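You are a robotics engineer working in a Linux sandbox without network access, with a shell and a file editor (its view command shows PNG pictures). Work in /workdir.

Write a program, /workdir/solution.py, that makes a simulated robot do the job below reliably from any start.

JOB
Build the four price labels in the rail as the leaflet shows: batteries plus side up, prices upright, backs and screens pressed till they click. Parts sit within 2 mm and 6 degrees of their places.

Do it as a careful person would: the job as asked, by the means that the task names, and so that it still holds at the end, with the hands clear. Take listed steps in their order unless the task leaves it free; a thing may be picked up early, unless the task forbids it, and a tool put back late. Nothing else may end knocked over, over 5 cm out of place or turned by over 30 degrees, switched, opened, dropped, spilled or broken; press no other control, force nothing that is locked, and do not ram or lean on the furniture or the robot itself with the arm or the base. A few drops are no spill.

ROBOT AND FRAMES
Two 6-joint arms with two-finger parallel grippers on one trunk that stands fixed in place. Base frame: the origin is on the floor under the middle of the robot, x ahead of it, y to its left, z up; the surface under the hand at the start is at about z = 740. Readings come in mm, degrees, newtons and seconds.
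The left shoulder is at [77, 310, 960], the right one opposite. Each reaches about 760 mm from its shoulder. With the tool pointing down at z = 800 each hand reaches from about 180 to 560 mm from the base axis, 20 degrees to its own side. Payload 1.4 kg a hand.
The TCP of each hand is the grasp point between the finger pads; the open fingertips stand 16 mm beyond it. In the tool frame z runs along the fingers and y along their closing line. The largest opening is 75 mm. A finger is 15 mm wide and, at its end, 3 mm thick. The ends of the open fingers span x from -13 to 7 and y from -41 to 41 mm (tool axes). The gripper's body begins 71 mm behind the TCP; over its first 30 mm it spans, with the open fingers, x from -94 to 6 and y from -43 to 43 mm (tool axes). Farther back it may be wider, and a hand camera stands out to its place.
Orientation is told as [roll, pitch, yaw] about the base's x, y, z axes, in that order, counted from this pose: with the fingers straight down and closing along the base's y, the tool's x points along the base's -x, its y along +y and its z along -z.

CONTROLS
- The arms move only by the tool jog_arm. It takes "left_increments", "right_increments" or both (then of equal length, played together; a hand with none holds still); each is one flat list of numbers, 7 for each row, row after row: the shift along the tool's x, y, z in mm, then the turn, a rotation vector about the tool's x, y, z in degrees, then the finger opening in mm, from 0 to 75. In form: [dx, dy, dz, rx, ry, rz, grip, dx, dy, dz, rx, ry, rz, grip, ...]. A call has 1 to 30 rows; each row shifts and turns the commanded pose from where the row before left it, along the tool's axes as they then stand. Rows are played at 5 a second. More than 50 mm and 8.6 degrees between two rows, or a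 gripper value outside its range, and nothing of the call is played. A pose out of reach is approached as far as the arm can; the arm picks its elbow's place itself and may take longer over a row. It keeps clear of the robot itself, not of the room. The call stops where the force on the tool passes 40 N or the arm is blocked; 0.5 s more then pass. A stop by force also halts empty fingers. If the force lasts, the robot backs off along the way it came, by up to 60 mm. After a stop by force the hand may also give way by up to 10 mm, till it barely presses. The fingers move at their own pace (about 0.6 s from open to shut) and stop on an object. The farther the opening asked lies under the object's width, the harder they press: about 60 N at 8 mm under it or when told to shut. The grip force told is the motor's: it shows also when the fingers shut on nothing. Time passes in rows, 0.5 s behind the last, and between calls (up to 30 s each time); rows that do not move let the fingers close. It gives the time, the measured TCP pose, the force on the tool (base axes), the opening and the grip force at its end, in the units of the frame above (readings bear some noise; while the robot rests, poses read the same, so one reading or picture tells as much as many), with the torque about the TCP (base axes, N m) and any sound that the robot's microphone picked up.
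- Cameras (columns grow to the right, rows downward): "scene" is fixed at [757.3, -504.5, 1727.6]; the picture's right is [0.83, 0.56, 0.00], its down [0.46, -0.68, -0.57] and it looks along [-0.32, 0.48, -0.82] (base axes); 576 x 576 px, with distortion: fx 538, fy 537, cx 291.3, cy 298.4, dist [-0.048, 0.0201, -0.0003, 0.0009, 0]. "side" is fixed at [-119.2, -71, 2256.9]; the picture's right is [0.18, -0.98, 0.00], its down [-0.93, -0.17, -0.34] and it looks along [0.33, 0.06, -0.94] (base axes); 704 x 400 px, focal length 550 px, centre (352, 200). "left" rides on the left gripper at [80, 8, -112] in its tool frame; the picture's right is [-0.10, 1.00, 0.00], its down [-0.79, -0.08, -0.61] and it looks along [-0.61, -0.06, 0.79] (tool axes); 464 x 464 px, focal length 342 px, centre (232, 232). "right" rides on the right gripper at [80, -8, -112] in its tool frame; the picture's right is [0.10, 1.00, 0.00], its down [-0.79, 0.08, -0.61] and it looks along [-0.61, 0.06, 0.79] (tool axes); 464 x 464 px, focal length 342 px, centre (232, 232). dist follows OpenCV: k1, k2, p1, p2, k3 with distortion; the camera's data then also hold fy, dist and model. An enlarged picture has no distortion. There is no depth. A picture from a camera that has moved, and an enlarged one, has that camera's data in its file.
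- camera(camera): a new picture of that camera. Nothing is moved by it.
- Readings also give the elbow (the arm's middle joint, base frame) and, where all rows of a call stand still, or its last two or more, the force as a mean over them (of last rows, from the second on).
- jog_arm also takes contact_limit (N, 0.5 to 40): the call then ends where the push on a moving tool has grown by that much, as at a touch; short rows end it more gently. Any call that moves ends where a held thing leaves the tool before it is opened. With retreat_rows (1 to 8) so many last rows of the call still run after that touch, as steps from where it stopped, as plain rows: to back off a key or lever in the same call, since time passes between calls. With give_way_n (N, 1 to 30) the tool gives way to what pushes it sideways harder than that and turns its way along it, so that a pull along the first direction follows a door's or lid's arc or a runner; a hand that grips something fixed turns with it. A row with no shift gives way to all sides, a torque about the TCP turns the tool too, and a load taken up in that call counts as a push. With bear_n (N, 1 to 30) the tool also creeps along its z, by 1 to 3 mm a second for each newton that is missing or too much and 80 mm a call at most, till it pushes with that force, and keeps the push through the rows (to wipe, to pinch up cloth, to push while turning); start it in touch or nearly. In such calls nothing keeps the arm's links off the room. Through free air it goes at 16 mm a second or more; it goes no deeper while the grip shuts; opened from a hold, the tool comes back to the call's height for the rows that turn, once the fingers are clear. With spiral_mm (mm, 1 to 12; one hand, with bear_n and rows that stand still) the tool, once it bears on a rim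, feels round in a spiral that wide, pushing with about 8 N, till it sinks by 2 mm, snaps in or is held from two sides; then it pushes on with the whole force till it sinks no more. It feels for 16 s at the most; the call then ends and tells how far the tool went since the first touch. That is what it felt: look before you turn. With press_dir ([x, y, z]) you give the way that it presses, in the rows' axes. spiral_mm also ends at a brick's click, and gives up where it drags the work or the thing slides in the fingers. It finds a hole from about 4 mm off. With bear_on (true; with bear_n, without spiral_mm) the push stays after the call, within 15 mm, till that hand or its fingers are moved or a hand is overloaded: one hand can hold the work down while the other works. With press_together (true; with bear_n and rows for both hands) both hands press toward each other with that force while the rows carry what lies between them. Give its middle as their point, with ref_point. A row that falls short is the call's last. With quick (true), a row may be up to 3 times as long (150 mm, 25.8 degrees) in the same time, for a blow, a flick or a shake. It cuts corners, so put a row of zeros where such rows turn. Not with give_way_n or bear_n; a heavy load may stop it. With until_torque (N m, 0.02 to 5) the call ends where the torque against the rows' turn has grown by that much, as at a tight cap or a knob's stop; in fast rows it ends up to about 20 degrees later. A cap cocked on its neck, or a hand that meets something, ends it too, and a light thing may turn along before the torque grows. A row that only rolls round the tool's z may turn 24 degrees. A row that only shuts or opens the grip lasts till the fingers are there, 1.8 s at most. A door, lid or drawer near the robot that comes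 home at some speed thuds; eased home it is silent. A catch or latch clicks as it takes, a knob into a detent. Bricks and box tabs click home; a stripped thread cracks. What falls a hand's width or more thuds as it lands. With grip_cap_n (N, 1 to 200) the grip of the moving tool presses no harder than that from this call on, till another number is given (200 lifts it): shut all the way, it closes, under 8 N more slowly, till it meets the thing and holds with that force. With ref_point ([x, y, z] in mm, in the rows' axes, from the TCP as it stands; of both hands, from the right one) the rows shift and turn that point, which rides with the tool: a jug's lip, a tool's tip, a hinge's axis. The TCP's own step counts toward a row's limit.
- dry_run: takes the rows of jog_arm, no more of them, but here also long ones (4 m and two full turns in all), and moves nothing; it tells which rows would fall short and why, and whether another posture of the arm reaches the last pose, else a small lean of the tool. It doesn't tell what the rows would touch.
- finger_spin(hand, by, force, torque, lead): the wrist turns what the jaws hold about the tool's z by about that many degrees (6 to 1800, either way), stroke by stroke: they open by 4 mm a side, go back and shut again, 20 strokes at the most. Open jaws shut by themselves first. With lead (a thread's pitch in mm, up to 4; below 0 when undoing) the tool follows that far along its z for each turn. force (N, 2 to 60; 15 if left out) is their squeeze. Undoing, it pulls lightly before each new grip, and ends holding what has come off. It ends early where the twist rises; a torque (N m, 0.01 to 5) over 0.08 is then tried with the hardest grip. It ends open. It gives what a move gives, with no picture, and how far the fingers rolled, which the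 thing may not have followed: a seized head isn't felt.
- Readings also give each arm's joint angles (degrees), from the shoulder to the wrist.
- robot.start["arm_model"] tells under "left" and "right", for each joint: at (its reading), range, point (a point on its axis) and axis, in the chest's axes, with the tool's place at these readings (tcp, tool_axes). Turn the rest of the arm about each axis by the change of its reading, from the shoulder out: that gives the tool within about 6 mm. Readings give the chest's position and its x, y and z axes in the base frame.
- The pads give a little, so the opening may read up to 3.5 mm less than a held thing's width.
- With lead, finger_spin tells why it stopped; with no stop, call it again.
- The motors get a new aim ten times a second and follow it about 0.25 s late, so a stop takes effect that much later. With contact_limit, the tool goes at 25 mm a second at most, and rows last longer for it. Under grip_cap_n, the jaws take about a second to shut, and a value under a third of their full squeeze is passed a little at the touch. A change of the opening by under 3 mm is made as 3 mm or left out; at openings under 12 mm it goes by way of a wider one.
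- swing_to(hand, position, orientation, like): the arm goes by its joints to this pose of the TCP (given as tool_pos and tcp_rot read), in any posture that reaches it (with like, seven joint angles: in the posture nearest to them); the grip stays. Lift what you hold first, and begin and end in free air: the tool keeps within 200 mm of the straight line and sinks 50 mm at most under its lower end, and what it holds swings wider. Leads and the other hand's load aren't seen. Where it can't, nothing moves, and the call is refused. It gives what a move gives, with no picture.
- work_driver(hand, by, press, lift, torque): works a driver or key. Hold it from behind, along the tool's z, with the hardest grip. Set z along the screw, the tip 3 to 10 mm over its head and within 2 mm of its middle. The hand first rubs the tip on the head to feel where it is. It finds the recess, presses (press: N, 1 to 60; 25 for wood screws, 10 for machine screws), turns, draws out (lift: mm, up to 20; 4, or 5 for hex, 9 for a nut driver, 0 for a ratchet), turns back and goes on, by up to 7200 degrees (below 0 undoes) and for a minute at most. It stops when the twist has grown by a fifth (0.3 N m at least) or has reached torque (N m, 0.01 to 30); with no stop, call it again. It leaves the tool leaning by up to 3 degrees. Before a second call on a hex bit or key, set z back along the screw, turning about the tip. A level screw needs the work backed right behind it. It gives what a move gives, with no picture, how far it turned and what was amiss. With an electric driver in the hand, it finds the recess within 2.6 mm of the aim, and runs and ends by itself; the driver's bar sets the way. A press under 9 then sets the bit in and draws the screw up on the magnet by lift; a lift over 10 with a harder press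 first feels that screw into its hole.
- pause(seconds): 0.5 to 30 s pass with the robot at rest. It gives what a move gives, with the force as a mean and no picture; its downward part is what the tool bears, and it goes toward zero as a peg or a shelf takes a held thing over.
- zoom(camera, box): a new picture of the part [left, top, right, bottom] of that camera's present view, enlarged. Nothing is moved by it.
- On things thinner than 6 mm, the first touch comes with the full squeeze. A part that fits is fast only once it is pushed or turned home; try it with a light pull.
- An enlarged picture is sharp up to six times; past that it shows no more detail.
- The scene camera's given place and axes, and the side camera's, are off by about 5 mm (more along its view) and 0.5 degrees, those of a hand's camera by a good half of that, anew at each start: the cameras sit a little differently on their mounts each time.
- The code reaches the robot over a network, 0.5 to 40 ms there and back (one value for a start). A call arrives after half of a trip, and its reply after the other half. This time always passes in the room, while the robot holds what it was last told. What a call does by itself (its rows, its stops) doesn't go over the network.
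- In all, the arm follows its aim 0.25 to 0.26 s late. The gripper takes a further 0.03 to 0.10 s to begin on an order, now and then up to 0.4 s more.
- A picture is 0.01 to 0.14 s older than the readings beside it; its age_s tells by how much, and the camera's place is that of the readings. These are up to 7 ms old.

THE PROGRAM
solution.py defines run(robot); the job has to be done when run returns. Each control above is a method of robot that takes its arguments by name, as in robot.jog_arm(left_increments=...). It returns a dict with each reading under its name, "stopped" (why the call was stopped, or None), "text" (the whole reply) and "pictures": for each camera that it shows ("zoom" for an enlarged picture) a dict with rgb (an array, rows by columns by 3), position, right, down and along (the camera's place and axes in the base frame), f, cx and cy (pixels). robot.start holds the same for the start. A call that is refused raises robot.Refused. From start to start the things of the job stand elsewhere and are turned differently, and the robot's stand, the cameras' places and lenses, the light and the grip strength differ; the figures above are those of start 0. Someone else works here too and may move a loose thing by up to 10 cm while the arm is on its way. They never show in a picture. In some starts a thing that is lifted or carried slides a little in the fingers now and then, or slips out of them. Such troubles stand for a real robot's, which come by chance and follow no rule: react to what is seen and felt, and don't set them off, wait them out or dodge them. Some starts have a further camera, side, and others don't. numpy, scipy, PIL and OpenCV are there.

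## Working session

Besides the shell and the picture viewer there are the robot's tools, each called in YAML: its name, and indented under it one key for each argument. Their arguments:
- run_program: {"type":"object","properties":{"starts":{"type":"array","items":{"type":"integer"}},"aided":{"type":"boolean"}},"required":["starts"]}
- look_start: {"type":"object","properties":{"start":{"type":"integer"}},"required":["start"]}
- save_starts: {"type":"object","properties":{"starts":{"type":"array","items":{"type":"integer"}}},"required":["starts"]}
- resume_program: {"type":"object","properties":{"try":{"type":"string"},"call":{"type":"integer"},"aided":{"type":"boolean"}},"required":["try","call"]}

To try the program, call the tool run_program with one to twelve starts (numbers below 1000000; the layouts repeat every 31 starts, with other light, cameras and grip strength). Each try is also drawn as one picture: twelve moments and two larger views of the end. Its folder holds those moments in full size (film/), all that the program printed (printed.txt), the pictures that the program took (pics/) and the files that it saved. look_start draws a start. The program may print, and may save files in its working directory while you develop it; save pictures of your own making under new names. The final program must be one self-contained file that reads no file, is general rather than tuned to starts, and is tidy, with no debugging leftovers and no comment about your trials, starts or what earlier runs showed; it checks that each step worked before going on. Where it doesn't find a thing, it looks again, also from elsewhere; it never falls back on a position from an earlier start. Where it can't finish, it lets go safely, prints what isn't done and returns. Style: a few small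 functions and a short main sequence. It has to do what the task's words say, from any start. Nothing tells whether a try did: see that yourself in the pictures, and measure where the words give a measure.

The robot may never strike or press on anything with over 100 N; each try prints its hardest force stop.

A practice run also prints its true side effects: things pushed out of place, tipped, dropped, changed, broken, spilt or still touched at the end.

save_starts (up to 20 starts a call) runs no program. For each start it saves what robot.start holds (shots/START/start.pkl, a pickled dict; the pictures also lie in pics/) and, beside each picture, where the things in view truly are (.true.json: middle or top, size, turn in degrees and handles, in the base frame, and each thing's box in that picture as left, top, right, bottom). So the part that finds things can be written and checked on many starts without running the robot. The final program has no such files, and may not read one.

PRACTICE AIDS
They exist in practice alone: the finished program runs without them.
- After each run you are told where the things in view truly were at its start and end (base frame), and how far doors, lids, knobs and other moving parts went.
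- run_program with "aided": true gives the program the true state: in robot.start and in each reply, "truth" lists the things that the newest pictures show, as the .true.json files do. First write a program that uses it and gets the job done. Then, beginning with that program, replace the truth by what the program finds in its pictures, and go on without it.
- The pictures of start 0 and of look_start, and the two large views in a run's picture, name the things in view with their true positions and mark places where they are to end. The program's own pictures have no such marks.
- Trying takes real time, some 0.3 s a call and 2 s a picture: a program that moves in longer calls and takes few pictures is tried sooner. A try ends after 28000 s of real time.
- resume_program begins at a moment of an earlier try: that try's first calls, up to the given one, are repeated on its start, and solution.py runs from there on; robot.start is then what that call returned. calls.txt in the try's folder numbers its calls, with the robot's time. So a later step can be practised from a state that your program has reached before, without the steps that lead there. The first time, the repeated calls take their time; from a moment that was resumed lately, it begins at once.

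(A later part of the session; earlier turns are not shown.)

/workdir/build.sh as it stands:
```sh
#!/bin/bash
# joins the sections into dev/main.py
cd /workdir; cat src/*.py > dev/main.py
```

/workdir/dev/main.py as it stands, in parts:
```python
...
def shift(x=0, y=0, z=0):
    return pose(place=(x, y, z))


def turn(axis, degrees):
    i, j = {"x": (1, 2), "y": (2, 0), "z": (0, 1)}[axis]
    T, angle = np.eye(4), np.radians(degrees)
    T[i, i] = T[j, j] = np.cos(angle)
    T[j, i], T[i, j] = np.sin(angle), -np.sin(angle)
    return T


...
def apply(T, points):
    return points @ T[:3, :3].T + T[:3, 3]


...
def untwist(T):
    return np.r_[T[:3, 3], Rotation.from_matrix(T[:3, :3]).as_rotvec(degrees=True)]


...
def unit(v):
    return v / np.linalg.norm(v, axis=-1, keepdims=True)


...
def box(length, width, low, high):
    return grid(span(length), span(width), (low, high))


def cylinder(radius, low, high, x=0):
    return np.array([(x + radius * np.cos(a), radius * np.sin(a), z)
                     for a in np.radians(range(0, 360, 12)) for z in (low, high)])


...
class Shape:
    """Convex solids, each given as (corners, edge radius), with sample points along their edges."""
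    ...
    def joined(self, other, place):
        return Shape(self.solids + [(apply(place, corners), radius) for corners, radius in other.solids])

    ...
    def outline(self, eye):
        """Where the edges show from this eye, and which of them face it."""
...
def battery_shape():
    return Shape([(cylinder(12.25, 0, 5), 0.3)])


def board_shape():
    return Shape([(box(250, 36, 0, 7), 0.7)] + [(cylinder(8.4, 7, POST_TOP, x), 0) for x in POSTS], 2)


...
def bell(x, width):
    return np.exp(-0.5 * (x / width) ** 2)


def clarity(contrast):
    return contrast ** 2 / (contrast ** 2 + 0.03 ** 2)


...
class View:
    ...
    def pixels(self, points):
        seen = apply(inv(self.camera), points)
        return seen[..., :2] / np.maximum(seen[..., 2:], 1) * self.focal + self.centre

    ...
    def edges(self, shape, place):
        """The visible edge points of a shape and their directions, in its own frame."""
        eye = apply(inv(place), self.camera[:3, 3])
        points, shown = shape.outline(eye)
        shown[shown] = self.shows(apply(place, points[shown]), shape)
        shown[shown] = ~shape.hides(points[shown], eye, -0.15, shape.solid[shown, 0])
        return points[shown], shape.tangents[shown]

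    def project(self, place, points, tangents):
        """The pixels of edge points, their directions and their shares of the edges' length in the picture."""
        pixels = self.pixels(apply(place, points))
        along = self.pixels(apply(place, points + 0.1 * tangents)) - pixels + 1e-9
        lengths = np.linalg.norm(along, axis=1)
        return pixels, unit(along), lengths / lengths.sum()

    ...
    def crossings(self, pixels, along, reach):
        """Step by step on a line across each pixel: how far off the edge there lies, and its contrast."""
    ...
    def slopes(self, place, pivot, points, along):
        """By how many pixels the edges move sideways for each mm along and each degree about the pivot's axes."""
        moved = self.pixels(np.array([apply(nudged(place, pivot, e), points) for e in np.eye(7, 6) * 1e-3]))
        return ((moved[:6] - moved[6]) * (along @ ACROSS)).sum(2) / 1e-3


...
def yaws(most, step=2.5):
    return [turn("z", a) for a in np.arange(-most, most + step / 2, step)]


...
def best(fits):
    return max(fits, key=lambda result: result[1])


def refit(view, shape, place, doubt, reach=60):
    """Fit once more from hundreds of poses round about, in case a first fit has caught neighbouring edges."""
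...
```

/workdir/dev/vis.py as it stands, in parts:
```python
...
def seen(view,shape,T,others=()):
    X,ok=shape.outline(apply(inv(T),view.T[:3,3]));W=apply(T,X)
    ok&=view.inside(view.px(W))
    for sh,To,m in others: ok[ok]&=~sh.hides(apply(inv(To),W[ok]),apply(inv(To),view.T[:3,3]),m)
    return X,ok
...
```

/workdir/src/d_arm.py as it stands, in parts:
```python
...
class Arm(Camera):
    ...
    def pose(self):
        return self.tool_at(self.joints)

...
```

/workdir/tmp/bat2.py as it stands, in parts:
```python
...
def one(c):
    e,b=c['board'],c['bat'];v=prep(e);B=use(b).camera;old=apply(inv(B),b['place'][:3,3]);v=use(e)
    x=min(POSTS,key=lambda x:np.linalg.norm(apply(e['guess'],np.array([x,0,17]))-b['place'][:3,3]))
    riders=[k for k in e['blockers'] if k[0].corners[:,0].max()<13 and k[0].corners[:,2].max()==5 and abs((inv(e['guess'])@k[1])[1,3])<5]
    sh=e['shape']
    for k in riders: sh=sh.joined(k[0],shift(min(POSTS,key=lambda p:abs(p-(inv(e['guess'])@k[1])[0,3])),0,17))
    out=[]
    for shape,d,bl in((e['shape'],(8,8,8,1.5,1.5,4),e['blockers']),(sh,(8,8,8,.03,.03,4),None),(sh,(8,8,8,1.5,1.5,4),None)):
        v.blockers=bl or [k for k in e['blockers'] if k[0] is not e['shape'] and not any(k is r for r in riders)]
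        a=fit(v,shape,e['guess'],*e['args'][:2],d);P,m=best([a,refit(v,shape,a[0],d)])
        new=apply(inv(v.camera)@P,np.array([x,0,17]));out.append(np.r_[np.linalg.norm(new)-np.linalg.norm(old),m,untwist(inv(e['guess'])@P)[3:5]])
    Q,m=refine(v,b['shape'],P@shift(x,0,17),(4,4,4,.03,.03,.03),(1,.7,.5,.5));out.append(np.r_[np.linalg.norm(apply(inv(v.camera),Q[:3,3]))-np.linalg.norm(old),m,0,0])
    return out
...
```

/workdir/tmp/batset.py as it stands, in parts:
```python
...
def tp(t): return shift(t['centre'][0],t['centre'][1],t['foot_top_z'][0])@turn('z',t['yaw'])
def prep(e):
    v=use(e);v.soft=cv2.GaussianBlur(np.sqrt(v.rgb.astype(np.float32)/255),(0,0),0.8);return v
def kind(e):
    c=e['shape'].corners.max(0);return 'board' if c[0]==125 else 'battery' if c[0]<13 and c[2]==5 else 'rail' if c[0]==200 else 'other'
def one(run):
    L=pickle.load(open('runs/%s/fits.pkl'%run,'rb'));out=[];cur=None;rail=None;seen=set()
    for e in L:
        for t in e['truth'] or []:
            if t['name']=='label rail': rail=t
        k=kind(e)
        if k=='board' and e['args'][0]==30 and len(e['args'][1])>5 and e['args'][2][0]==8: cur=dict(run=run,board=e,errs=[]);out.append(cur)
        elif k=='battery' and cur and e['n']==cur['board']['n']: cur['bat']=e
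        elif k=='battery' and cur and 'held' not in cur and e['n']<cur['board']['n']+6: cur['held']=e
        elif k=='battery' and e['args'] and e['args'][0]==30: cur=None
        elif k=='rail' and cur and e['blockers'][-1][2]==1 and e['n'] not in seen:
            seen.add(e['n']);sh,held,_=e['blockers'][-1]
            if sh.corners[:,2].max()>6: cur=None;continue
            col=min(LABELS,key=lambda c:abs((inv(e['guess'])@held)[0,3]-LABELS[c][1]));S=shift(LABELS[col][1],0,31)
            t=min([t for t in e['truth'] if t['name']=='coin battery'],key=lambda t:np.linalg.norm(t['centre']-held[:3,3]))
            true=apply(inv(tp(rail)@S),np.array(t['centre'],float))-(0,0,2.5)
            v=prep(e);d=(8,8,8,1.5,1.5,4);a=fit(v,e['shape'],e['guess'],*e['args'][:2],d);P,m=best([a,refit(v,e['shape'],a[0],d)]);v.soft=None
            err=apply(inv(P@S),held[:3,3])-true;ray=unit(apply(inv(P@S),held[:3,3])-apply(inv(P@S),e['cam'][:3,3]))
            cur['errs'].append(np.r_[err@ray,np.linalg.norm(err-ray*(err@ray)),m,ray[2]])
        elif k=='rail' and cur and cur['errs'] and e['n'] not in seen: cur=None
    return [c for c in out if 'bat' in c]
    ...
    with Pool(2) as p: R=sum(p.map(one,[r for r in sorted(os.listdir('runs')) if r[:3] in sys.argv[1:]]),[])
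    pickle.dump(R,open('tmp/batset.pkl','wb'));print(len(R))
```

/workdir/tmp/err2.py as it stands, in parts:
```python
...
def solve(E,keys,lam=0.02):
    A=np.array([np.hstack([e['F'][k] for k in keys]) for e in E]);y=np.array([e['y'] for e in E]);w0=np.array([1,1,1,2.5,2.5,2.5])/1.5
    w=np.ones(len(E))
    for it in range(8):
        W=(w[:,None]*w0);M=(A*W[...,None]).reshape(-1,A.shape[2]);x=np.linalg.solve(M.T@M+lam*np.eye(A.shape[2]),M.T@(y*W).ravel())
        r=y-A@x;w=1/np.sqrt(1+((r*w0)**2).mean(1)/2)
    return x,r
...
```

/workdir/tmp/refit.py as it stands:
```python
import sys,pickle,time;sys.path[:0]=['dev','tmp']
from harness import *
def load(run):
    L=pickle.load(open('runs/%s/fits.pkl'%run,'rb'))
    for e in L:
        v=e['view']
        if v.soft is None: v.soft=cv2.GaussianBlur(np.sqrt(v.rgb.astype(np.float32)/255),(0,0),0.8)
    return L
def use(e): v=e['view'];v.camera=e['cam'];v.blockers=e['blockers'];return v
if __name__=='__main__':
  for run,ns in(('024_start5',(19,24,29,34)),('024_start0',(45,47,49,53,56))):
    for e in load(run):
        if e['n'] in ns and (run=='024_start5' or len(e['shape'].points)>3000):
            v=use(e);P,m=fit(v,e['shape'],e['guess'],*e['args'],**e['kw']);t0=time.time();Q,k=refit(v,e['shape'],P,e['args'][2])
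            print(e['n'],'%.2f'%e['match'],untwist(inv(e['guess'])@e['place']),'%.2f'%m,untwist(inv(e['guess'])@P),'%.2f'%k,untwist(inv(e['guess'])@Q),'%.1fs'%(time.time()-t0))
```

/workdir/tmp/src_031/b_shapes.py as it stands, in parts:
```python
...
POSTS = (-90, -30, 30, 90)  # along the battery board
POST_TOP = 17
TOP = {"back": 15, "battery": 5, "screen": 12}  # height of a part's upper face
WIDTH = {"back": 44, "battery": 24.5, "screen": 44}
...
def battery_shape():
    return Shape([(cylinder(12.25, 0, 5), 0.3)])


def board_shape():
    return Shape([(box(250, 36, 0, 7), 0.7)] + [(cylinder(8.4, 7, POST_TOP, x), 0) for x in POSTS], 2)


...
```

```bash
cd /workdir; python - <<'E'
import json,glob
t=json.load(open(glob.glob('shots/0/pics/*scene.true.json')[0]))
t=t if isinstance(t,list) else t.get('things',t)
for x in t:
    if 'batter' in x['name']: print({k:v for k,v in x.items() if k!='box'})
E
cat > tmp/bat3.py <<'E'
import sys;sys.path[:0]=['dev','tmp']
from batset import *
R=pickle.load(open('tmp/batset.pkl','rb'))[::2]
def model(p,xs):
    w,h,r,top,pr,br,bh,bev=p
    return Shape([(box(250,w,0,h),r)]+[(cylinder(pr,h,top,x),0) for x in POSTS]+[(cylinder(br,top,top+bh,x),bev) for x in xs],2)
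P0=np.array([36,7,0.7,17,8.4,12.25,5,0.3])
def start(c):
    e=c['board'];v=prep(e)
    riders=[k for k in e['blockers'] if k[0].corners[:,0].max()<13 and k[0].corners[:,2].max()==5 and abs((inv(e['guess'])@k[1])[1,3])<5]
    xs=[min(POSTS,key=lambda p:abs(p-(inv(e['guess'])@k[1])[0,3])) for k in riders]
    v.blockers=[k for k in e['blockers'] if k[0] is not e['shape'] and not any(k is r for r in riders)]
    d=(8,8,8,1.5,1.5,4);sh=model(P0,xs);a=fit(v,sh,e['guess'],*e['args'][:2],d);P,m=best([a,refit(v,sh,a[0],d)])
    # linear least squares on pose and dimensions together
    J=[];out=[]
    for it in range(1):
        pts,tan=v.edges(sh,P);pix,al,share=v.project(P,pts,tan);off,con=v.crossings(pix,al,5)
        k=np.arange(len(pts)),(con/(con+.04)*bell(off,2)).argmax(1);o,w=off[k],clarity(con[k])*share*len(share)
        eye=apply(inv(P),v.camera[:3,3]);base=sh.outline(eye)[0];idx=[np.argmin(np.abs(base-p).sum(1)) for p in pts]
        S=[]
        for j in range(8):
            q=P0.copy();q[j]+=1e-3;s2=model(q,xs);b2=s2.outline(eye)[0]
            near=[np.argmin(np.abs(b2-p).sum(1)) for p in pts];dd=b2[near]-pts;dd[np.abs(dd).max(1)>0.01]=0
            S.append(((v.pixels(apply(P,pts+dd))-pix)*(al@ACROSS)).sum(1)/1e-3)
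        return np.r_[v.slopes(P,pts.mean(0),pts,al),S],o,w,untwist(inv(e['guess'])@P)[3:5]
from multiprocessing import Pool
with Pool(2) as p: O=p.map(start,R)
np.set_printoptions(precision=2)
x=np.zeros(8);xs=[np.zeros(6) for _ in O]
for it in range(10):
    H=np.eye(8)*20.;g=np.zeros(8);keep=[]
    for (J,o,w,_),y in zip(O,xs):
        r=o-np.r_[y,x]@J;t=w/(1+(r/1.0)**2)**2;A=J*t@J.T;b=J@(t*o);A[:6,:6]+=np.eye(6)*0.1;I=np.linalg.inv(A[:6,:6])
        H+=A[6:,6:]-A[6:,:6]@I@A[:6,6:];g+=b[6:]-A[6:,:6]@I@b[:6];keep.append((I,A,b))
    x=np.linalg.solve(H,g);xs=[I@(b[:6]-A[:6,6:]@x) for I,A,b in keep]
print(P0+x,np.sqrt(np.diag(np.linalg.inv(H))));print(np.array([o[3] for o in O]).T);print(np.array([o[3]+y[3:5] for o,y in zip(O,xs)]).T)
E
time python tmp/bat3.py
```

```text
{'name': 'coin battery', 'centre': [527.0, 159.0, 759.0], 'size': [24.0, 24.0, 5.0], 'yaw': -96.0, 'tilt': 0, 'foot_top_z': [757.0, 762.0]}
{'name': 'coin battery', 'centre': [520.0, 99.0, 759.0], 'size': [24.0, 24.0, 5.0], 'yaw': -96.0, 'tilt': 0, 'foot_top_z': [757.0, 762.0]}
{'name': 'coin battery', 'centre': [514.0, 39.0, 759.0], 'size': [24.0, 24.0, 5.0], 'yaw': -96.0, 'tilt': 0, 'foot_top_z': [757.0, 762.0]}
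{'name': 'coin battery', 'centre': [508.0, -20.0, 759.0], 'size': [24.0, 24.0, 5.0], 'yaw': -96.0, 'tilt': 0, 'foot_top_z': [757.0, 762.0]}
{'name': 'battery board', 'centre': [517.0, 69.0, 748.0], 'size': [250.0, 36.0, 17.0], 'yaw': -96.0, 'tilt': 0, 'foot_top_z': [740.0, 757.0]}
[36.35  6.94  1.21 17.2   8.49 12.31  4.37  0.6 ] [0.04 0.06 0.08 0.06 0.02 0.03 0.07 0.11]
[[-1.33 -0.01 -0.84  0.19 -0.89 -0.76  0.34 -0.23  1.04 -1.19 -0.97 -1.61  0.21 -1.57 -1.05  0.23 -1.04  0.5  -1.56 -1.35 -1.94]
 [ 0.77  0.21  0.86 -0.14 -0.6  -0.27 -0.36  0.9  -0.09  1.25  0.56 -0.54  2.12  1.15  0.49 -0.44  0.5  -0.05  0.7   0.35 -0.53]]
[[-0.79  0.13 -0.28  0.08 -0.53 -0.47  0.21 -0.24  0.92 -0.38 -0.45 -1.2   0.24 -0.67 -0.48  0.11 -0.66  0.34 -0.75 -0.91 -1.53]
 [ 0.62  0.58  0.48  0.01 -0.39 -0.18 -0.29  0.32 -0.13  0.74  0.35 -0.16  2.6   1.12  0.21 -0.23  0.3  -0.13  0.42  0.09 -0.18]]
real	0m21.039s
user	0m32.303s
sys	0m2.002s
```

```bash
cd /workdir; python - <<'E'
p='src/b_shapes.py';s=open(p).read()
s=s.replace("POST_TOP = 17\n","POST_TOP = 16.8\n")
s=s.replace("Shape([(cylinder(12.25, 0, 5), 0.3)])","Shape([(cylinder(12.3, 0.2, 4.9), 0.6)])")
s=s.replace("Shape([(box(250, 36, 0, 7), 0.7)] + [(cylinder(8.4, 7, POST_TOP, x), 0) for x in POSTS], 2)","Shape([(box(250, 36.3, 0, 7), 1.2)] + [(cylinder(8.5, 7, POST_TOP + 0.3, x), 0) for x in POSTS], 2)")
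open(p,'w').write(s)
E
./build.sh; sed -i 's/^    sh=e\[.shape.\]$/    sh=board_shape()/; s/sh=sh.joined(k\[0\],shift(min(POSTS,key=lambda p:abs(p-(inv(e\[.guess.\])@k\[1\])\[0,3\])),0,17))/sh=sh.joined(battery_shape(),shift(min(POSTS,key=lambda p:abs(p-(inv(e["guess"])@k[1])[0,3])),0,POST_TOP))/; s/np.array(\[x,0,17\])/np.array([x,0,POST_TOP])/g; s/shift(x,0,17)/shift(x,0,POST_TOP)/; s/refine(v,b\[.shape.\]/refine(v,battery_shape()/; s/(e\[.shape.\],(8,8,8,1.5,1.5,4),e\[.blockers.\])/(sh,(8,8,8,.25,.25,4),None)/' tmp/bat2.py; time python tmp/bat2.py | tail -12
```

```text
031_start96 178 err -2.9 perp 0.4 down -0.5 | -1.2 0.81 [-0.4  0.7] | -1.8 0.74 [-0.  0.] | -1.0 0.81 [-0.5  0.8] -0.3 1.9
031_start96 218 err -3.2 perp 0.8 down -0.5 | -1.6 0.81 [-1.1 -0.1] | -2.1 0.71 [-0. -0.] | -1.4 0.82 [-1.3 -0.2] -1.8 1.7
031_start96 238 err -2.3 perp 0.4 down -0.6 | -1.0 0.80 [-0.9 -0.3] | -1.9 0.73 [-0. -0.] | -0.7 0.81 [-1.2 -0.4] -0.7 1.7
031_start99 168 err -1.6 perp 1.0 down -0.9 | 1.9 0.70 [-0.2  0.5] | 2.3 0.67 [-0.  0.] | 2.0 0.70 [-0.   0.4] 1.4 3.6
032_start110 145 err -1.9 perp 0.6 down -0.5 | -0.6 0.83 [-0.4  0.2] | -1.1 0.81 [-0.  0.] | -0.4 0.83 [-0.5  0.2] 0.4 1.5
032_start118 208 err nan perp nan down nan | nan 0.76 [-0.7  0.4] | nan 0.70 [-0.  0.] | nan 0.77 [-1.   0.4] nan 3.9
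032_start122 149 err -1.7 perp 1.1 down -0.8 | -1.3 0.85 [ 0.2 -0. ] | -1.4 0.85 [ 0. -0.] | -1.2 0.85 [ 0.3 -0.1] -1.4 0.5
032_start122 184 err -2.0 perp 0.7 down -0.5 | -0.8 0.80 [-0.4  0.4] | -1.2 0.78 [-0.  0.] | 0.1 0.81 [-0.9  0.4] 1.1 2.1
032_start96 145 err -2.7 perp 0.3 down -0.5 | -0.7 0.81 [-0.7  0. ] | -1.3 0.76 [-0. -0.] | -0.4 0.82 [-0.9  0.1] 0.2 2.3
032_start96 163 err nan perp nan down nan | nan 0.81 [-1.  -0.2] | nan 0.69 [-0. -0.] | nan 0.81 [-1.3 -0.1] nan 1.9
032_start96 192 err -5.0 perp 1.2 down -0.5 | -0.9 0.81 [-1.3 -0.1] | -1.3 0.67 [-0.  0.] | -0.7 0.82 [-1.6 -0.2] -0.6 4.4
old -1.06 1.23 | 0.12 0.93 m0.80 | -0.22 1.12 m0.76 | 0.31 0.93 m0.81 | 0.61 0.93 m0.81
real	1m43.246s
user	2m37.708s
sys	0m11.139s
```

```bash
cd /workdir; cat > tmp/bat4.py <<'E'
import sys;sys.path[:0]=['dev','tmp']
from batset import *
def one(run):
    out=[]
    for e in pickle.load(open('runs/%s/fits.pkl'%run,'rb')):
        if kind(e)=='battery' and e['kw'].get('step')==0.8:
            v=prep(e);sh=battery_shape();g=e['guess'];s='%s %d %.2f %s'%(run,e['n'],e['match'],untwist(inv(g)@e['place'])[:3]);M=[e['match']]
            for reach,d,t in((4,(4,1,.01,.01,.01,.01),[0]),(10,(4,1,.01,.01,.01,.01),[0]),(10,(4,1,.01,1,4,.01),[-10,-5,0,5,10])):
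                P,m=fit(v,sh,g,reach,[turn('y',a) for a in t],d,0.8);s+=' | %.2f %s'%(m,untwist(inv(g)@P)[[0,1,4]]);M.append(m)
            out.append((M,s));v.soft=None
    return out
from multiprocessing import Pool
with Pool(2) as p: R=sum(p.map(one,[r for r in sorted(os.listdir('runs')) if r[:3] in sys.argv[1:]]),[])
print(len(R),np.mean([r[0] for r in R],0).round(2).tolist())
for M,s in R:
    if min(M[1:])<0.6 or max(M[1:])-min(M[1:])>0.08: print(s)
E
time python tmp/bat4.py 031 032
```

```text
70 [0.67, 0.74, 0.74, 0.81]
031_start107 216 0.67 [0.  0.1 0. ] | 0.73 [ 0.1 -0.2 -0. ] | 0.73 [ 0.2 -0.3 -0. ] | 0.83 [ 0.4 -0.2 -4. ]
031_start110 246 0.80 [ 0.1 -0.1  0.1] | 0.82 [ 0.1 -0.1 -0. ] | 0.82 [ 0.1 -0.2 -0. ] | 0.91 [ 0.2 -0.1 -1.4]
031_start111 143 0.63 [-0.1 -0.2 -0.2] | 0.73 [-0.1 -0.1  0. ] | 0.70 [0.1 0.2 0. ] | 0.79 [0.3 0.1 1. ]
031_start111 160 0.62 [ 0.7 -0.9  0.5] | 0.60 [ 1.9 -0.4  0. ] | 0.61 [ 1. -1.  0.] | 0.75 [ 0.4 -0.1 -4.7]
031_start111 210 0.73 [-0.2  0.   0.1] | 0.74 [-0.  0.  0.] | 0.73 [-0. -0.  0.] | 0.89 [-0.3 -0.   3.4]
031_start120 139 0.59 [0.4 0.5 0.3] | 0.67 [ 0.3 -0.1 -0. ] | 0.64 [0.5 0.4 0. ] | 0.77 [0.5 0.2 1.7]
031_start120 175 0.68 [ 0.1 -0.2 -0.1] | 0.69 [ 0.2 -0.2  0. ] | 0.68 [ 0.2 -0.1  0. ] | 0.77 [ 0.3 -0.1  1.6]
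031_start120 179 0.61 [-0.1  0.2  0.1] | 0.61 [-0.   0.2  0. ] | 0.48 [-1.8  0.3 -0. ] | 0.69 [-1.3  0.4 -6.1]
031_start120 181 0.64 [ 0.2 -0.  -0.1] | 0.75 [ 0.4 -0.   0. ] | 0.73 [0.4 0.1 0. ] | 0.82 [ 0.4 -0.   1.2]
031_start122 177 0.73 [1.1 0.  1.4] | 0.81 [ 2.6 -0.2 -0. ] | 0.81 [ 2.7 -0.2 -0. ] | 0.90 [ 2.7 -0.3 -1. ]
031_start96 200 0.78 [ 0.1  0.  -0.1] | 0.70 [0. 0. 0.] | 0.62 [-0.5  0.4 -0. ] | 0.84 [-0.5  0.1 -1.9]
031_start99 172 0.56 [ 0.7 -0.1 -0.4] | 0.67 [ 0.9 -0.1 -0. ] | 0.67 [0.8 0.  0. ] | 0.83 [ 1.1 -0.3 -4.6]
031_start99 193 0.62 [-0.3  0.6  0.2] | 0.62 [-0.9  1.  -0. ] | 0.86 [-0.2  0.2  0. ] | 0.88 [-0.3  0.2  0.9]
032_start110 205 0.78 [ 0.1 -0.   0. ] | 0.57 [2.1 0.5 0. ] | 0.43 [ 4.7  0.5 -0. ] | 0.82 [ 0.2  0.1 -2.8]
032_start118 196 0.42 [0.  0.5 0. ] | 0.49 [-0.4  0.4 -0. ] | 0.47 [-0.4  0.3 -0. ] | 0.89 [ 0.1  0.1 -4.7]
032_start122 155 0.75 [ 0.3 -0.2  0.2] | 0.80 [ 0.2 -0.2  0. ] | 0.80 [ 0.2 -0.2  0. ] | 0.90 [ 0.1 -0.3  1.5]
032_start96 167 0.38 [ 0.  -0.1  0. ] | 0.39 [ 0.4 -0.1  0. ] | 0.62 [ 7.6 -0.6 -0. ] | 0.94 [ 8.3 -0.4 -1.8]
032_start96 179 0.77 [ 0.4  0.1 -0.3] | 0.64 [-0.4  0.  -0. ] | 0.68 [0.5 0.2 0. ] | 0.73 [0.5 0.2 0.8]
032_start96 195 0.55 [ 0.3  0.8 -0.6] | 0.59 [ 1.   0.9 -0. ] | 0.56 [ 1.   0.6 -0. ] | 0.75 [-1.7  0.2 11.4]
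032_start96 217 0.53 [ 0.2 -0.2 -0.1] | 0.47 [ 0.4 -0.1  0. ] | 0.46 [ 0.4 -0.1  0. ] | 0.60 [ 0.1 -0.1  5.3]
032_start96 222 0.50 [-0. -0.  0.] | 0.47 [0.2 0.  0. ] | 0.47 [0.2 0.1 0. ] | 0.63 [-0.1 -0.   5.6]
032_start96 237 0.69 [ 0.6 -0.5 -0.5] | 0.65 [ 1.2 -0.2 -0. ] | 0.66 [ 1.1 -0.3 -0. ] | 0.85 [ 0.6 -0.1  5.9]
032_start96 258 0.61 [ 0.4 -1.3 -0.1] | 0.62 [ 0.4 -1.3 -0. ] | 0.62 [ 0.4 -1.2 -0. ] | 0.75 [ 0.9 -1.  -4.3]
032_start96 262 0.64 [ 0.2  0.1 -0.1] | 0.60 [-0.6  0.7  0. ] | 0.62 [ 0.3  0.3 -0. ] | 0.76 [-1.5  0.6  9.6]
032_start96 264 0.61 [-0.2  0.9  0. ] | 0.63 [-0.3  0.9  0. ] | 0.63 [-0.3  0.7  0. ] | 0.80 [-1.1  1.   9.5]
032_start96 281 0.63 [-2.1 -0.4  2.7] | 0.67 [-5.6 -0.5 -0. ] | 0.66 [-5.6 -0.4 -0. ] | 0.77 [-5.5 -0.4 -1.5]
real	0m18.344s
user	0m25.057s
sys	0m2.895s
```

```bash
cd /workdir; cat > tmp/bat5.py <<'E'
import sys;sys.path[:0]=['dev','tmp']
from batset import *
def collect(run):
    L=pickle.load(open('runs/%s/fits.pkl'%run,'rb'));out=[];seen=set();rail=None
    for e in L:
        for t in e['truth'] or []:
            if t['name']=='label rail': rail=t
        if kind(e)=='rail' and e['blockers'] and e['blockers'][-1][2]==1 and e['n'] not in seen and e['blockers'][-1][0].corners[:,2].max()<6:
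            seen.add(e['n']);held=e['blockers'][-1][1]
            col=min(LABELS,key=lambda c:abs((inv(e['guess'])@held)[0,3]-LABELS[c][1]));S=shift(LABELS[col][1],0,31)
            t=min([t for t in e['truth'] if t['name']=='coin battery'],key=lambda t:np.linalg.norm(t['centre']-held[:3,3]))
            true=apply(inv(tp(rail)@S),np.array(t['centre'],float))-(0,0,2.5)
            v=prep(e);d=(8,8,8,1.5,1.5,4);a=fit(v,e['shape'],e['guess'],*e['args'][:2],d);P,m=best([a,refit(v,e['shape'],a[0],d)]);v.soft=None
            out.append(dict(run=run,n=e['n'],view=v,cam=e['cam'],blockers=e['blockers'][:-1],held=held,seat=P@S,true=true,tilt=t['tilt']))
    return out
def one(e):
    v=prep(e);sh=battery_shape();g=e['held'];ray=unit(g[:3,3]-e['cam'][:3,3]);T=e['seat']@shift(*e['true']);out=[]
    def rec(P,m): d=P[:3,3]-T[:3,3];out.append([d@ray,np.linalg.norm(d-ray*(d@ray)),m,np.degrees(np.arccos(min(1,P[:3,2]@T[:3,2])))])
    rec(g,0);d=(4,1,3,1,4,0.01);pit=[turn('y',a) for a in range(-12,13,4)]
    a=best(fit(v,sh,g@shift(z=z),10,pit,d,0.8) for z in(-3,0,3));rec(*a);rec(*best([a,refit(v,sh,a[0],d,30)]))
    v.blockers=[(b[0],b[1],0.3) if b[2]==1.5 else b for b in v.blockers];a=best(fit(v,sh,g@shift(z=z),10,pit,d,0.8) for z in(-3,0,3));rec(*a)
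    v.soft=None;return out
from multiprocessing import Pool
if not os.path.exists('tmp/bat5.pkl'):
    with Pool(2) as p: R=sum(p.map(collect,[r for r in sorted(os.listdir('runs')) if r[:3] in('031','032')]),[])
    pickle.dump(R,open('tmp/bat5.pkl','wb'))
R=[e for e in pickle.load(open('tmp/bat5.pkl','rb')) if not(e['run']=='032_start96' and e['n']>210)]
with Pool(2) as p: O=np.array(p.map(one,R))
np.set_printoptions(precision=2);print(len(R));print(O.mean(0));print(O.std(0));np.set_printoptions(precision=1)
for e,o in zip(R,O):
    if np.abs(o[1:,0]).max()>3: print(e['run'],e['n'],e['tilt'],*o)
E
time python tmp/bat5.py
```

```text
93
[[-1.13  0.78  0.    0.83]
 [ 1.53  0.85  0.85  2.05]
 [ 1.88  0.82  0.87  2.04]
 [ 0.81  0.81  0.83  1.76]]
[[1.31 0.47 0.   0.51]
 [2.56 0.52 0.07 1.4 ]
 [3.49 0.54 0.06 1.78]
 [2.53 0.45 0.06 1.25]]
031_start107 162 1 [-2.2  1.3  0.   1.4] [3.3 1.2 0.9 0.7] [2.2 1.2 0.9 0.7] [-1.6  1.2  0.9  1. ]
031_start107 164 1 [-2.4  1.   0.   1.2] [3.5 0.9 0.8 3.5] [6.1 0.8 0.8 1.7] [3.9 0.8 0.8 1. ]
031_start107 166 1 [-2.3  1.6  0.   1.7] [4.3 1.6 0.8 0.6] [4.9 1.6 0.8 0.8] [3.8 1.6 0.8 0.8]
031_start107 181 1 [-1.   0.6  0.   0.5] [-1.   0.8  0.9  2. ] [-0.9  0.8  0.9  1.7] [-5.2  1.3  0.8  1.2]
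031_start110 185 1 [-1.1  0.7  0.   1. ] [4.5 0.6 0.8 0.5] [3.4 0.6 0.8 0.4] [-0.   0.7  0.8  0.8]
031_start110 189 2 [-1.7  0.5  0.   1.3] [4.3 0.2 0.9 0.9] [3.  0.2 0.9 0.6] [4.  0.2 0.9 0.5]
031_start110 208 1 [-0.4  0.9  0.   0.6] [5.6 1.1 0.7 2.8] [5.9 1.1 0.7 2.7] [5.4 1.2 0.7 2.7]
031_start110 212 0 [-0.8  0.9  0.   0.2] [5.4 0.9 0.7 2.7] [6.8 0.9 0.8 2.9] [5.3 0.9 0.7 2.6]
031_start111 160 1 [0.4 1.8 0.  0.2] [4.5 1.7 0.7 3.1] [1.8 0.7 0.8 2.4] [0.3 1.  0.7 4. ]
031_start111 197 0 [-1.   1.2  0.   1. ] [4.  1.1 0.9 2.5] [3.7 1.1 0.9 2.1] [-1.4  1.1  0.9  2. ]
031_start120 141 0 [-1.4  0.6  0.   0.5] [-2.3  0.6  0.9  3.5] [-3.   0.7  0.9  3.6] [-2.2  0.6  0.9  3.4]
031_start122 163 1 [0.2 0.8 0.  1. ] [3.  0.8 0.9 3.8] [2.5 0.8 0.9 3.7] [3.  0.8 0.9 3.8]
031_start122 185 1 [0.1 0.5 0.  0.9] [4.3 0.4 0.9 0.2] [2.6 0.4 0.9 1. ] [4.3 0.4 0.8 0.2]
031_start122 204 2 [-1.6  1.7  0.   1.8] [5.2 2.1 0.9 0.3] [3.6 2.  0.9 0.5] [4.9 2.1 0.9 0.3]
031_start122 208 1 [-0.9  0.4  0.   1.3] [6.2 0.6 0.9 1.5] [6.3 0.5 0.9 1.4] [6.1 0.6 0.9 1.5]
031_start122 212 1 [-1.1  0.3  0.   1.5] [6.1 0.4 0.9 1.3] [5.9 0.4 0.9 1.1] [5.5 0.4 0.9 1. ]
031_start122 216 1 [-1.   0.4  0.   1.5] [6.1 0.3 0.9 1.3] [6.4 0.3 0.9 1.1] [5.9 0.3 0.9 1.3]
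031_start122 220 1 [-1.2  0.7  0.   1.3] [5.9 0.9 0.9 1.3] [6.2 0.8 0.9 1.2] [5.7 0.9 0.9 1.3]
031_start122 241 1 [-0.4  0.7  0.   1.3] [3.2 0.6 0.9 4. ] [24.4  3.8  1.  14.7] [-1.7  0.5  0.9  1.7]
031_start122 244 1 [-0.4  0.8  0.   1.3] [3.  0.7 0.9 4.2] [-2.8  0.6  0.9  1.7] [-1.8  0.6  0.9  1.4]
031_start122 258 2 [-1.   1.6  0.   1.1] [4.7 1.7 0.9 3.1] [4.9 1.7 0.9 3.4] [4.5 1.7 0.9 3.1]
031_start122 260 1 [-0.7  0.2  0.   0.5] [5.6 0.3 0.9 2.9] [6.3 0.3 0.9 3.2] [5.4 0.3 0.9 2.9]
031_start96 170 1 [-3.   0.5  0.   1.8] [3.2 1.1 0.8 2.3] [1.4 1.4 0.8 3.9] [3.2 1.  0.8 2.2]
031_start96 185 1 [-2.5  0.6  0.   1.4] [4.6 0.7 0.9 1.5] [4.9 0.7 0.9 0.9] [4.  0.7 0.9 1.2]
031_start96 187 1 [-3.3  0.3  0.   1.4] [3.1 0.5 0.8 1. ] [1.3 0.5 0.8 0.2] [2.7 0.5 0.8 0.9]
031_start96 226 1 [-3.2  0.9  0.   1.1] [2.8 0.9 0.7 1.5] [5.3 0.9 0.8 2.4] [3.3 1.  0.7 2.2]
031_start96 228 1 [-3.1  0.7  0.   0.9] [3.4 0.8 0.8 2. ] [6.4 0.8 0.9 2.8] [3.4 0.8 0.8 2. ]
031_start99 155 1 [-0.4  0.2  0.   2.3] [0.2 0.6 0.7 1.8] [2.6 0.6 0.8 1. ] [4.1 0.6 0.8 1.8]
031_start99 158 1 [-0.3  0.5  0.   2. ] [-3.7  1.9  0.7  6.9] [4.9 0.5 0.8 1.7] [-3.7  1.9  0.7  7. ]
031_start99 195 2 [0.1 2.3 0.  1.6] [3.4 1.8 0.9 2.2] [2.8 1.8 1.  1.9] [1.2 1.8 0.9 1.3]
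032_start110 151 1 [-2.4  0.7  0.   0.9] [3.  0.6 0.9 1.4] [0.7 0.7 1.  1.1] [-1.5  0.7  1.   0.9]
032_start110 153 0 [-1.5  0.5  0.   0.2] [4.6 0.5 0.8 2.3] [3.1 0.5 0.8 1.7] [4.2 0.5 0.8 2.2]
032_start110 205 0 [1.2 0.3 0.  0.2] [3.7 0.4 0.8 3.9] [0.6 0.2 0.9 1.7] [1.7 0.4 0.8 2.6]
032_start118 196 4 [-0.7  0.5  0.   0.7] [3.7 0.8 0.9 5.8] [2.  0.7 0.9 5. ] [0.8 0.7 0.9 4.8]
032_start118 200 5 [-1.2  0.9  0.   0.2] [3.3 1.1 0.9 6.8] [2.5 1.1 0.9 6.4] [0.3 1.  0.9 5.9]
032_start122 155 1 [-1.5  1.4  0.   1.4] [-2.   1.5  0.9  2.8] [-2.1  1.5  0.9  2.2] [-4.3  1.5  0.8  3.9]
032_start122 192 0 [-1.8  0.4  0.   0.4] [4.5 0.3 0.8 1.5] [3.5 0.3 0.8 1.4] [0.1 0.2 0.8 0.9]
032_start122 209 1 [-1.3  1.2  0.   0.7] [4.3 1.2 0.9 2.2] [4.3 1.1 0.9 2.2] [4.1 1.2 0.9 2.1]
032_start122 211 1 [-1.4  0.4  0.   0.1] [4.5 0.5 0.9 2.6] [5.8 0.5 0.9 2.9] [4.2 0.5 0.9 2.6]
032_start96 153 0 [-2.5  0.2  0.   0.5] [3.6 0.4 0.9 0.6] [3.6 0.4 0.9 0.6] [-1.7  0.3  0.9  0.8]
032_start96 155 0 [-2.9  0.4  0.   0.1] [4.1 0.5 0.8 2.4] [4.2 0.5 0.8 2.2] [3.2 0.4 0.8 1.7]
032_start96 199 1 [-4.6  1.4  0.   1.1] [2.  0.8 0.7 1.6] [4.2 0.9 0.7 2.1] [2.  0.8 0.7 1.6]
032_start96 201 0 [-5.2  1.   0.   0.2] [1.8 0.9 0.9 1.2] [3.5 0.8 0.9 2. ] [1.7 0.9 0.8 1.8]
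032_start96 203 0 [-5.4  1.   0.   0.1] [1.7 0.9 0.8 1.2] [3.4 0.9 0.9 2.1] [1.4 0.9 0.8 1.1]
real	3m6.971s
user	4m59.222s
sys	0m8.534s
```

```bash
cd /workdir; cat > tmp/bat6.py <<'E'
import sys;sys.path[:0]=['dev','tmp']
from batset import *
R=[c for c in pickle.load(open('tmp/batset.pkl','rb')) if 'held' in c]
def one(c):
    e,b,h=c['board'],c['bat'],c['held'];B=use(b).camera;old=apply(inv(B),b['place'][:3,3])
    x=min(POSTS,key=lambda x:np.linalg.norm(apply(e['guess'],np.array([x,0,17]))-b['place'][:3,3]))
    isb=lambda k:k[0].corners[:,0].max()<13 and k[0].corners[:,2].max()==5
    xs=[min(POSTS,key=lambda p:abs(p-(inv(e['guess'])@k[1])[0,3])) for k in e['blockers'] if isb(k) and abs((inv(e['guess'])@k[1])[1,3])<5]
    def model(xs):
        sh=board_shape()
        for p in xs: sh=sh.joined(battery_shape(),shift(p,0,POST_TOP))
        return sh
    d=(8,8,8,1,1,4);v=prep(e);v.blockers=[k for k in e['blockers'] if k[0] is not e['shape'] and not isb(k)];sh=model(xs)
    a=fit(v,sh,e['guess'],*e['args'][:2],d);P,m=best([a,refit(v,sh,a[0],d)]);first=apply(inv(v.camera)@P,np.array([x,0,POST_TOP]));d1=np.linalg.norm(first)-np.linalg.norm(old)
    P1=B@inv(v.camera)@P
    v=prep(h);bl=[k for k in h['blockers'] if k[0] is not e['shape'] and not isb(k)];v.blockers=bl+[(battery_shape(),h['guess'],2)];sh=model([p for p in xs if p!=x])
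    a=fit(v,sh,P1,6,yaws(0),d);P,m2=best([a,refit(v,sh,a[0],d)]);v.blockers=bl;post=P@shift(x,0,POST_TOP)
    G=pose(h['guess'][:3,:3],post[:3,3]);Q,m3=fit(v,battery_shape(),G,10,[turn('y',a) for a in(-5,0,5)],(4,1,.01,1,4,.01),0.8);eye=v.camera[:3,3]
    dist=lambda T:np.linalg.norm(T[:3,3]-eye)-np.linalg.norm(h['guess'][:3,3]-eye)
    return np.r_[d1,dist(post),dist(Q),m2,m3,untwist(inv(G)@Q)[[0,1,2,4]],apply(inv(G),apply(P1,np.array([x,0,POST_TOP])))]
from multiprocessing import Pool
with Pool(2) as p: O=np.array(p.map(one,R))
E=np.array([np.mean(c['errs'],0)[0] if c['errs'] else np.nan for c in R])
for c,o,e in zip(R,O,E):
    if np.abs(o[5:]).max()>2.2 or not np.abs(o[:3]+e).max()<2: print(c['run'],c['board']['n'],'err',o[:3]+e,'m %.2f %.2f'%(*o[3:5],),'slid',o[5:9],'first-second',o[9:])
np.set_printoptions(precision=2);print(np.nanmean(O[:,:3]+E[:,None],0),np.nanstd(O[:,:3]+E[:,None],0),O[:,3:].mean(0),O[:,3:].std(0))
E
time python tmp/bat6.py
```

```text
031_start107 192 err [ 2.3 -0.7 -0.6] m 0.80 0.89 slid [-0.1 -0.4 -0.  -0.8] first-second [-1.3  1.3 -2.7]
031_start110 237 err [2.2 0.1 0.2] m 0.71 0.89 slid [ 0.6 -1.6  0.  -0.7] first-second [ 1.5  0.2 -1.7]
031_start111 140 err [nan nan nan] m 0.80 0.79 slid [ 0.1 -0.3 -0.   0.3] first-second [ 0.2 -0.3 -0.2]
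031_start120 171 err [ 1.3 -1.5 -1.5] m 0.84 0.76 slid [0.1 2.8 0.1 1.1] first-second [-1.5  0.6 -2.2]
031_start99 168 err [ 2.  -0.2 -0.1] m 0.78 0.85 slid [ 0.2  2.9 -0.1 -0.9] first-second [-1.4  1.7 -1.5]
031_start99 186 err [ 1.2 -0.3  0.1] m 0.72 0.85 slid [-0.3  2.5 -0.3 -3.5] first-second [-0.7  0.9 -1.3]
032_start122 149 err [-1.3 -0.6 -0.4] m 0.88 0.81 slid [ 0.7  2.5  0.  -0.6] first-second [-1.   1.7 -0. ]
032_start96 163 err [nan nan nan] m 0.81 0.89 slid [ 1.2  0.6  0.1 -1.2] first-second [-4.4  0.7 -1.5]
[ 0.29 -0.05  0.15] [0.94 0.71 0.77] [ 0.81  0.82 -0.03  0.44  0.01 -0.17 -0.18  0.22 -0.48] [0.05 0.05 0.51 1.14 0.07 0.9  1.08 0.64 0.77]
real	0m47.278s
user	1m23.919s
sys	0m6.215s
```

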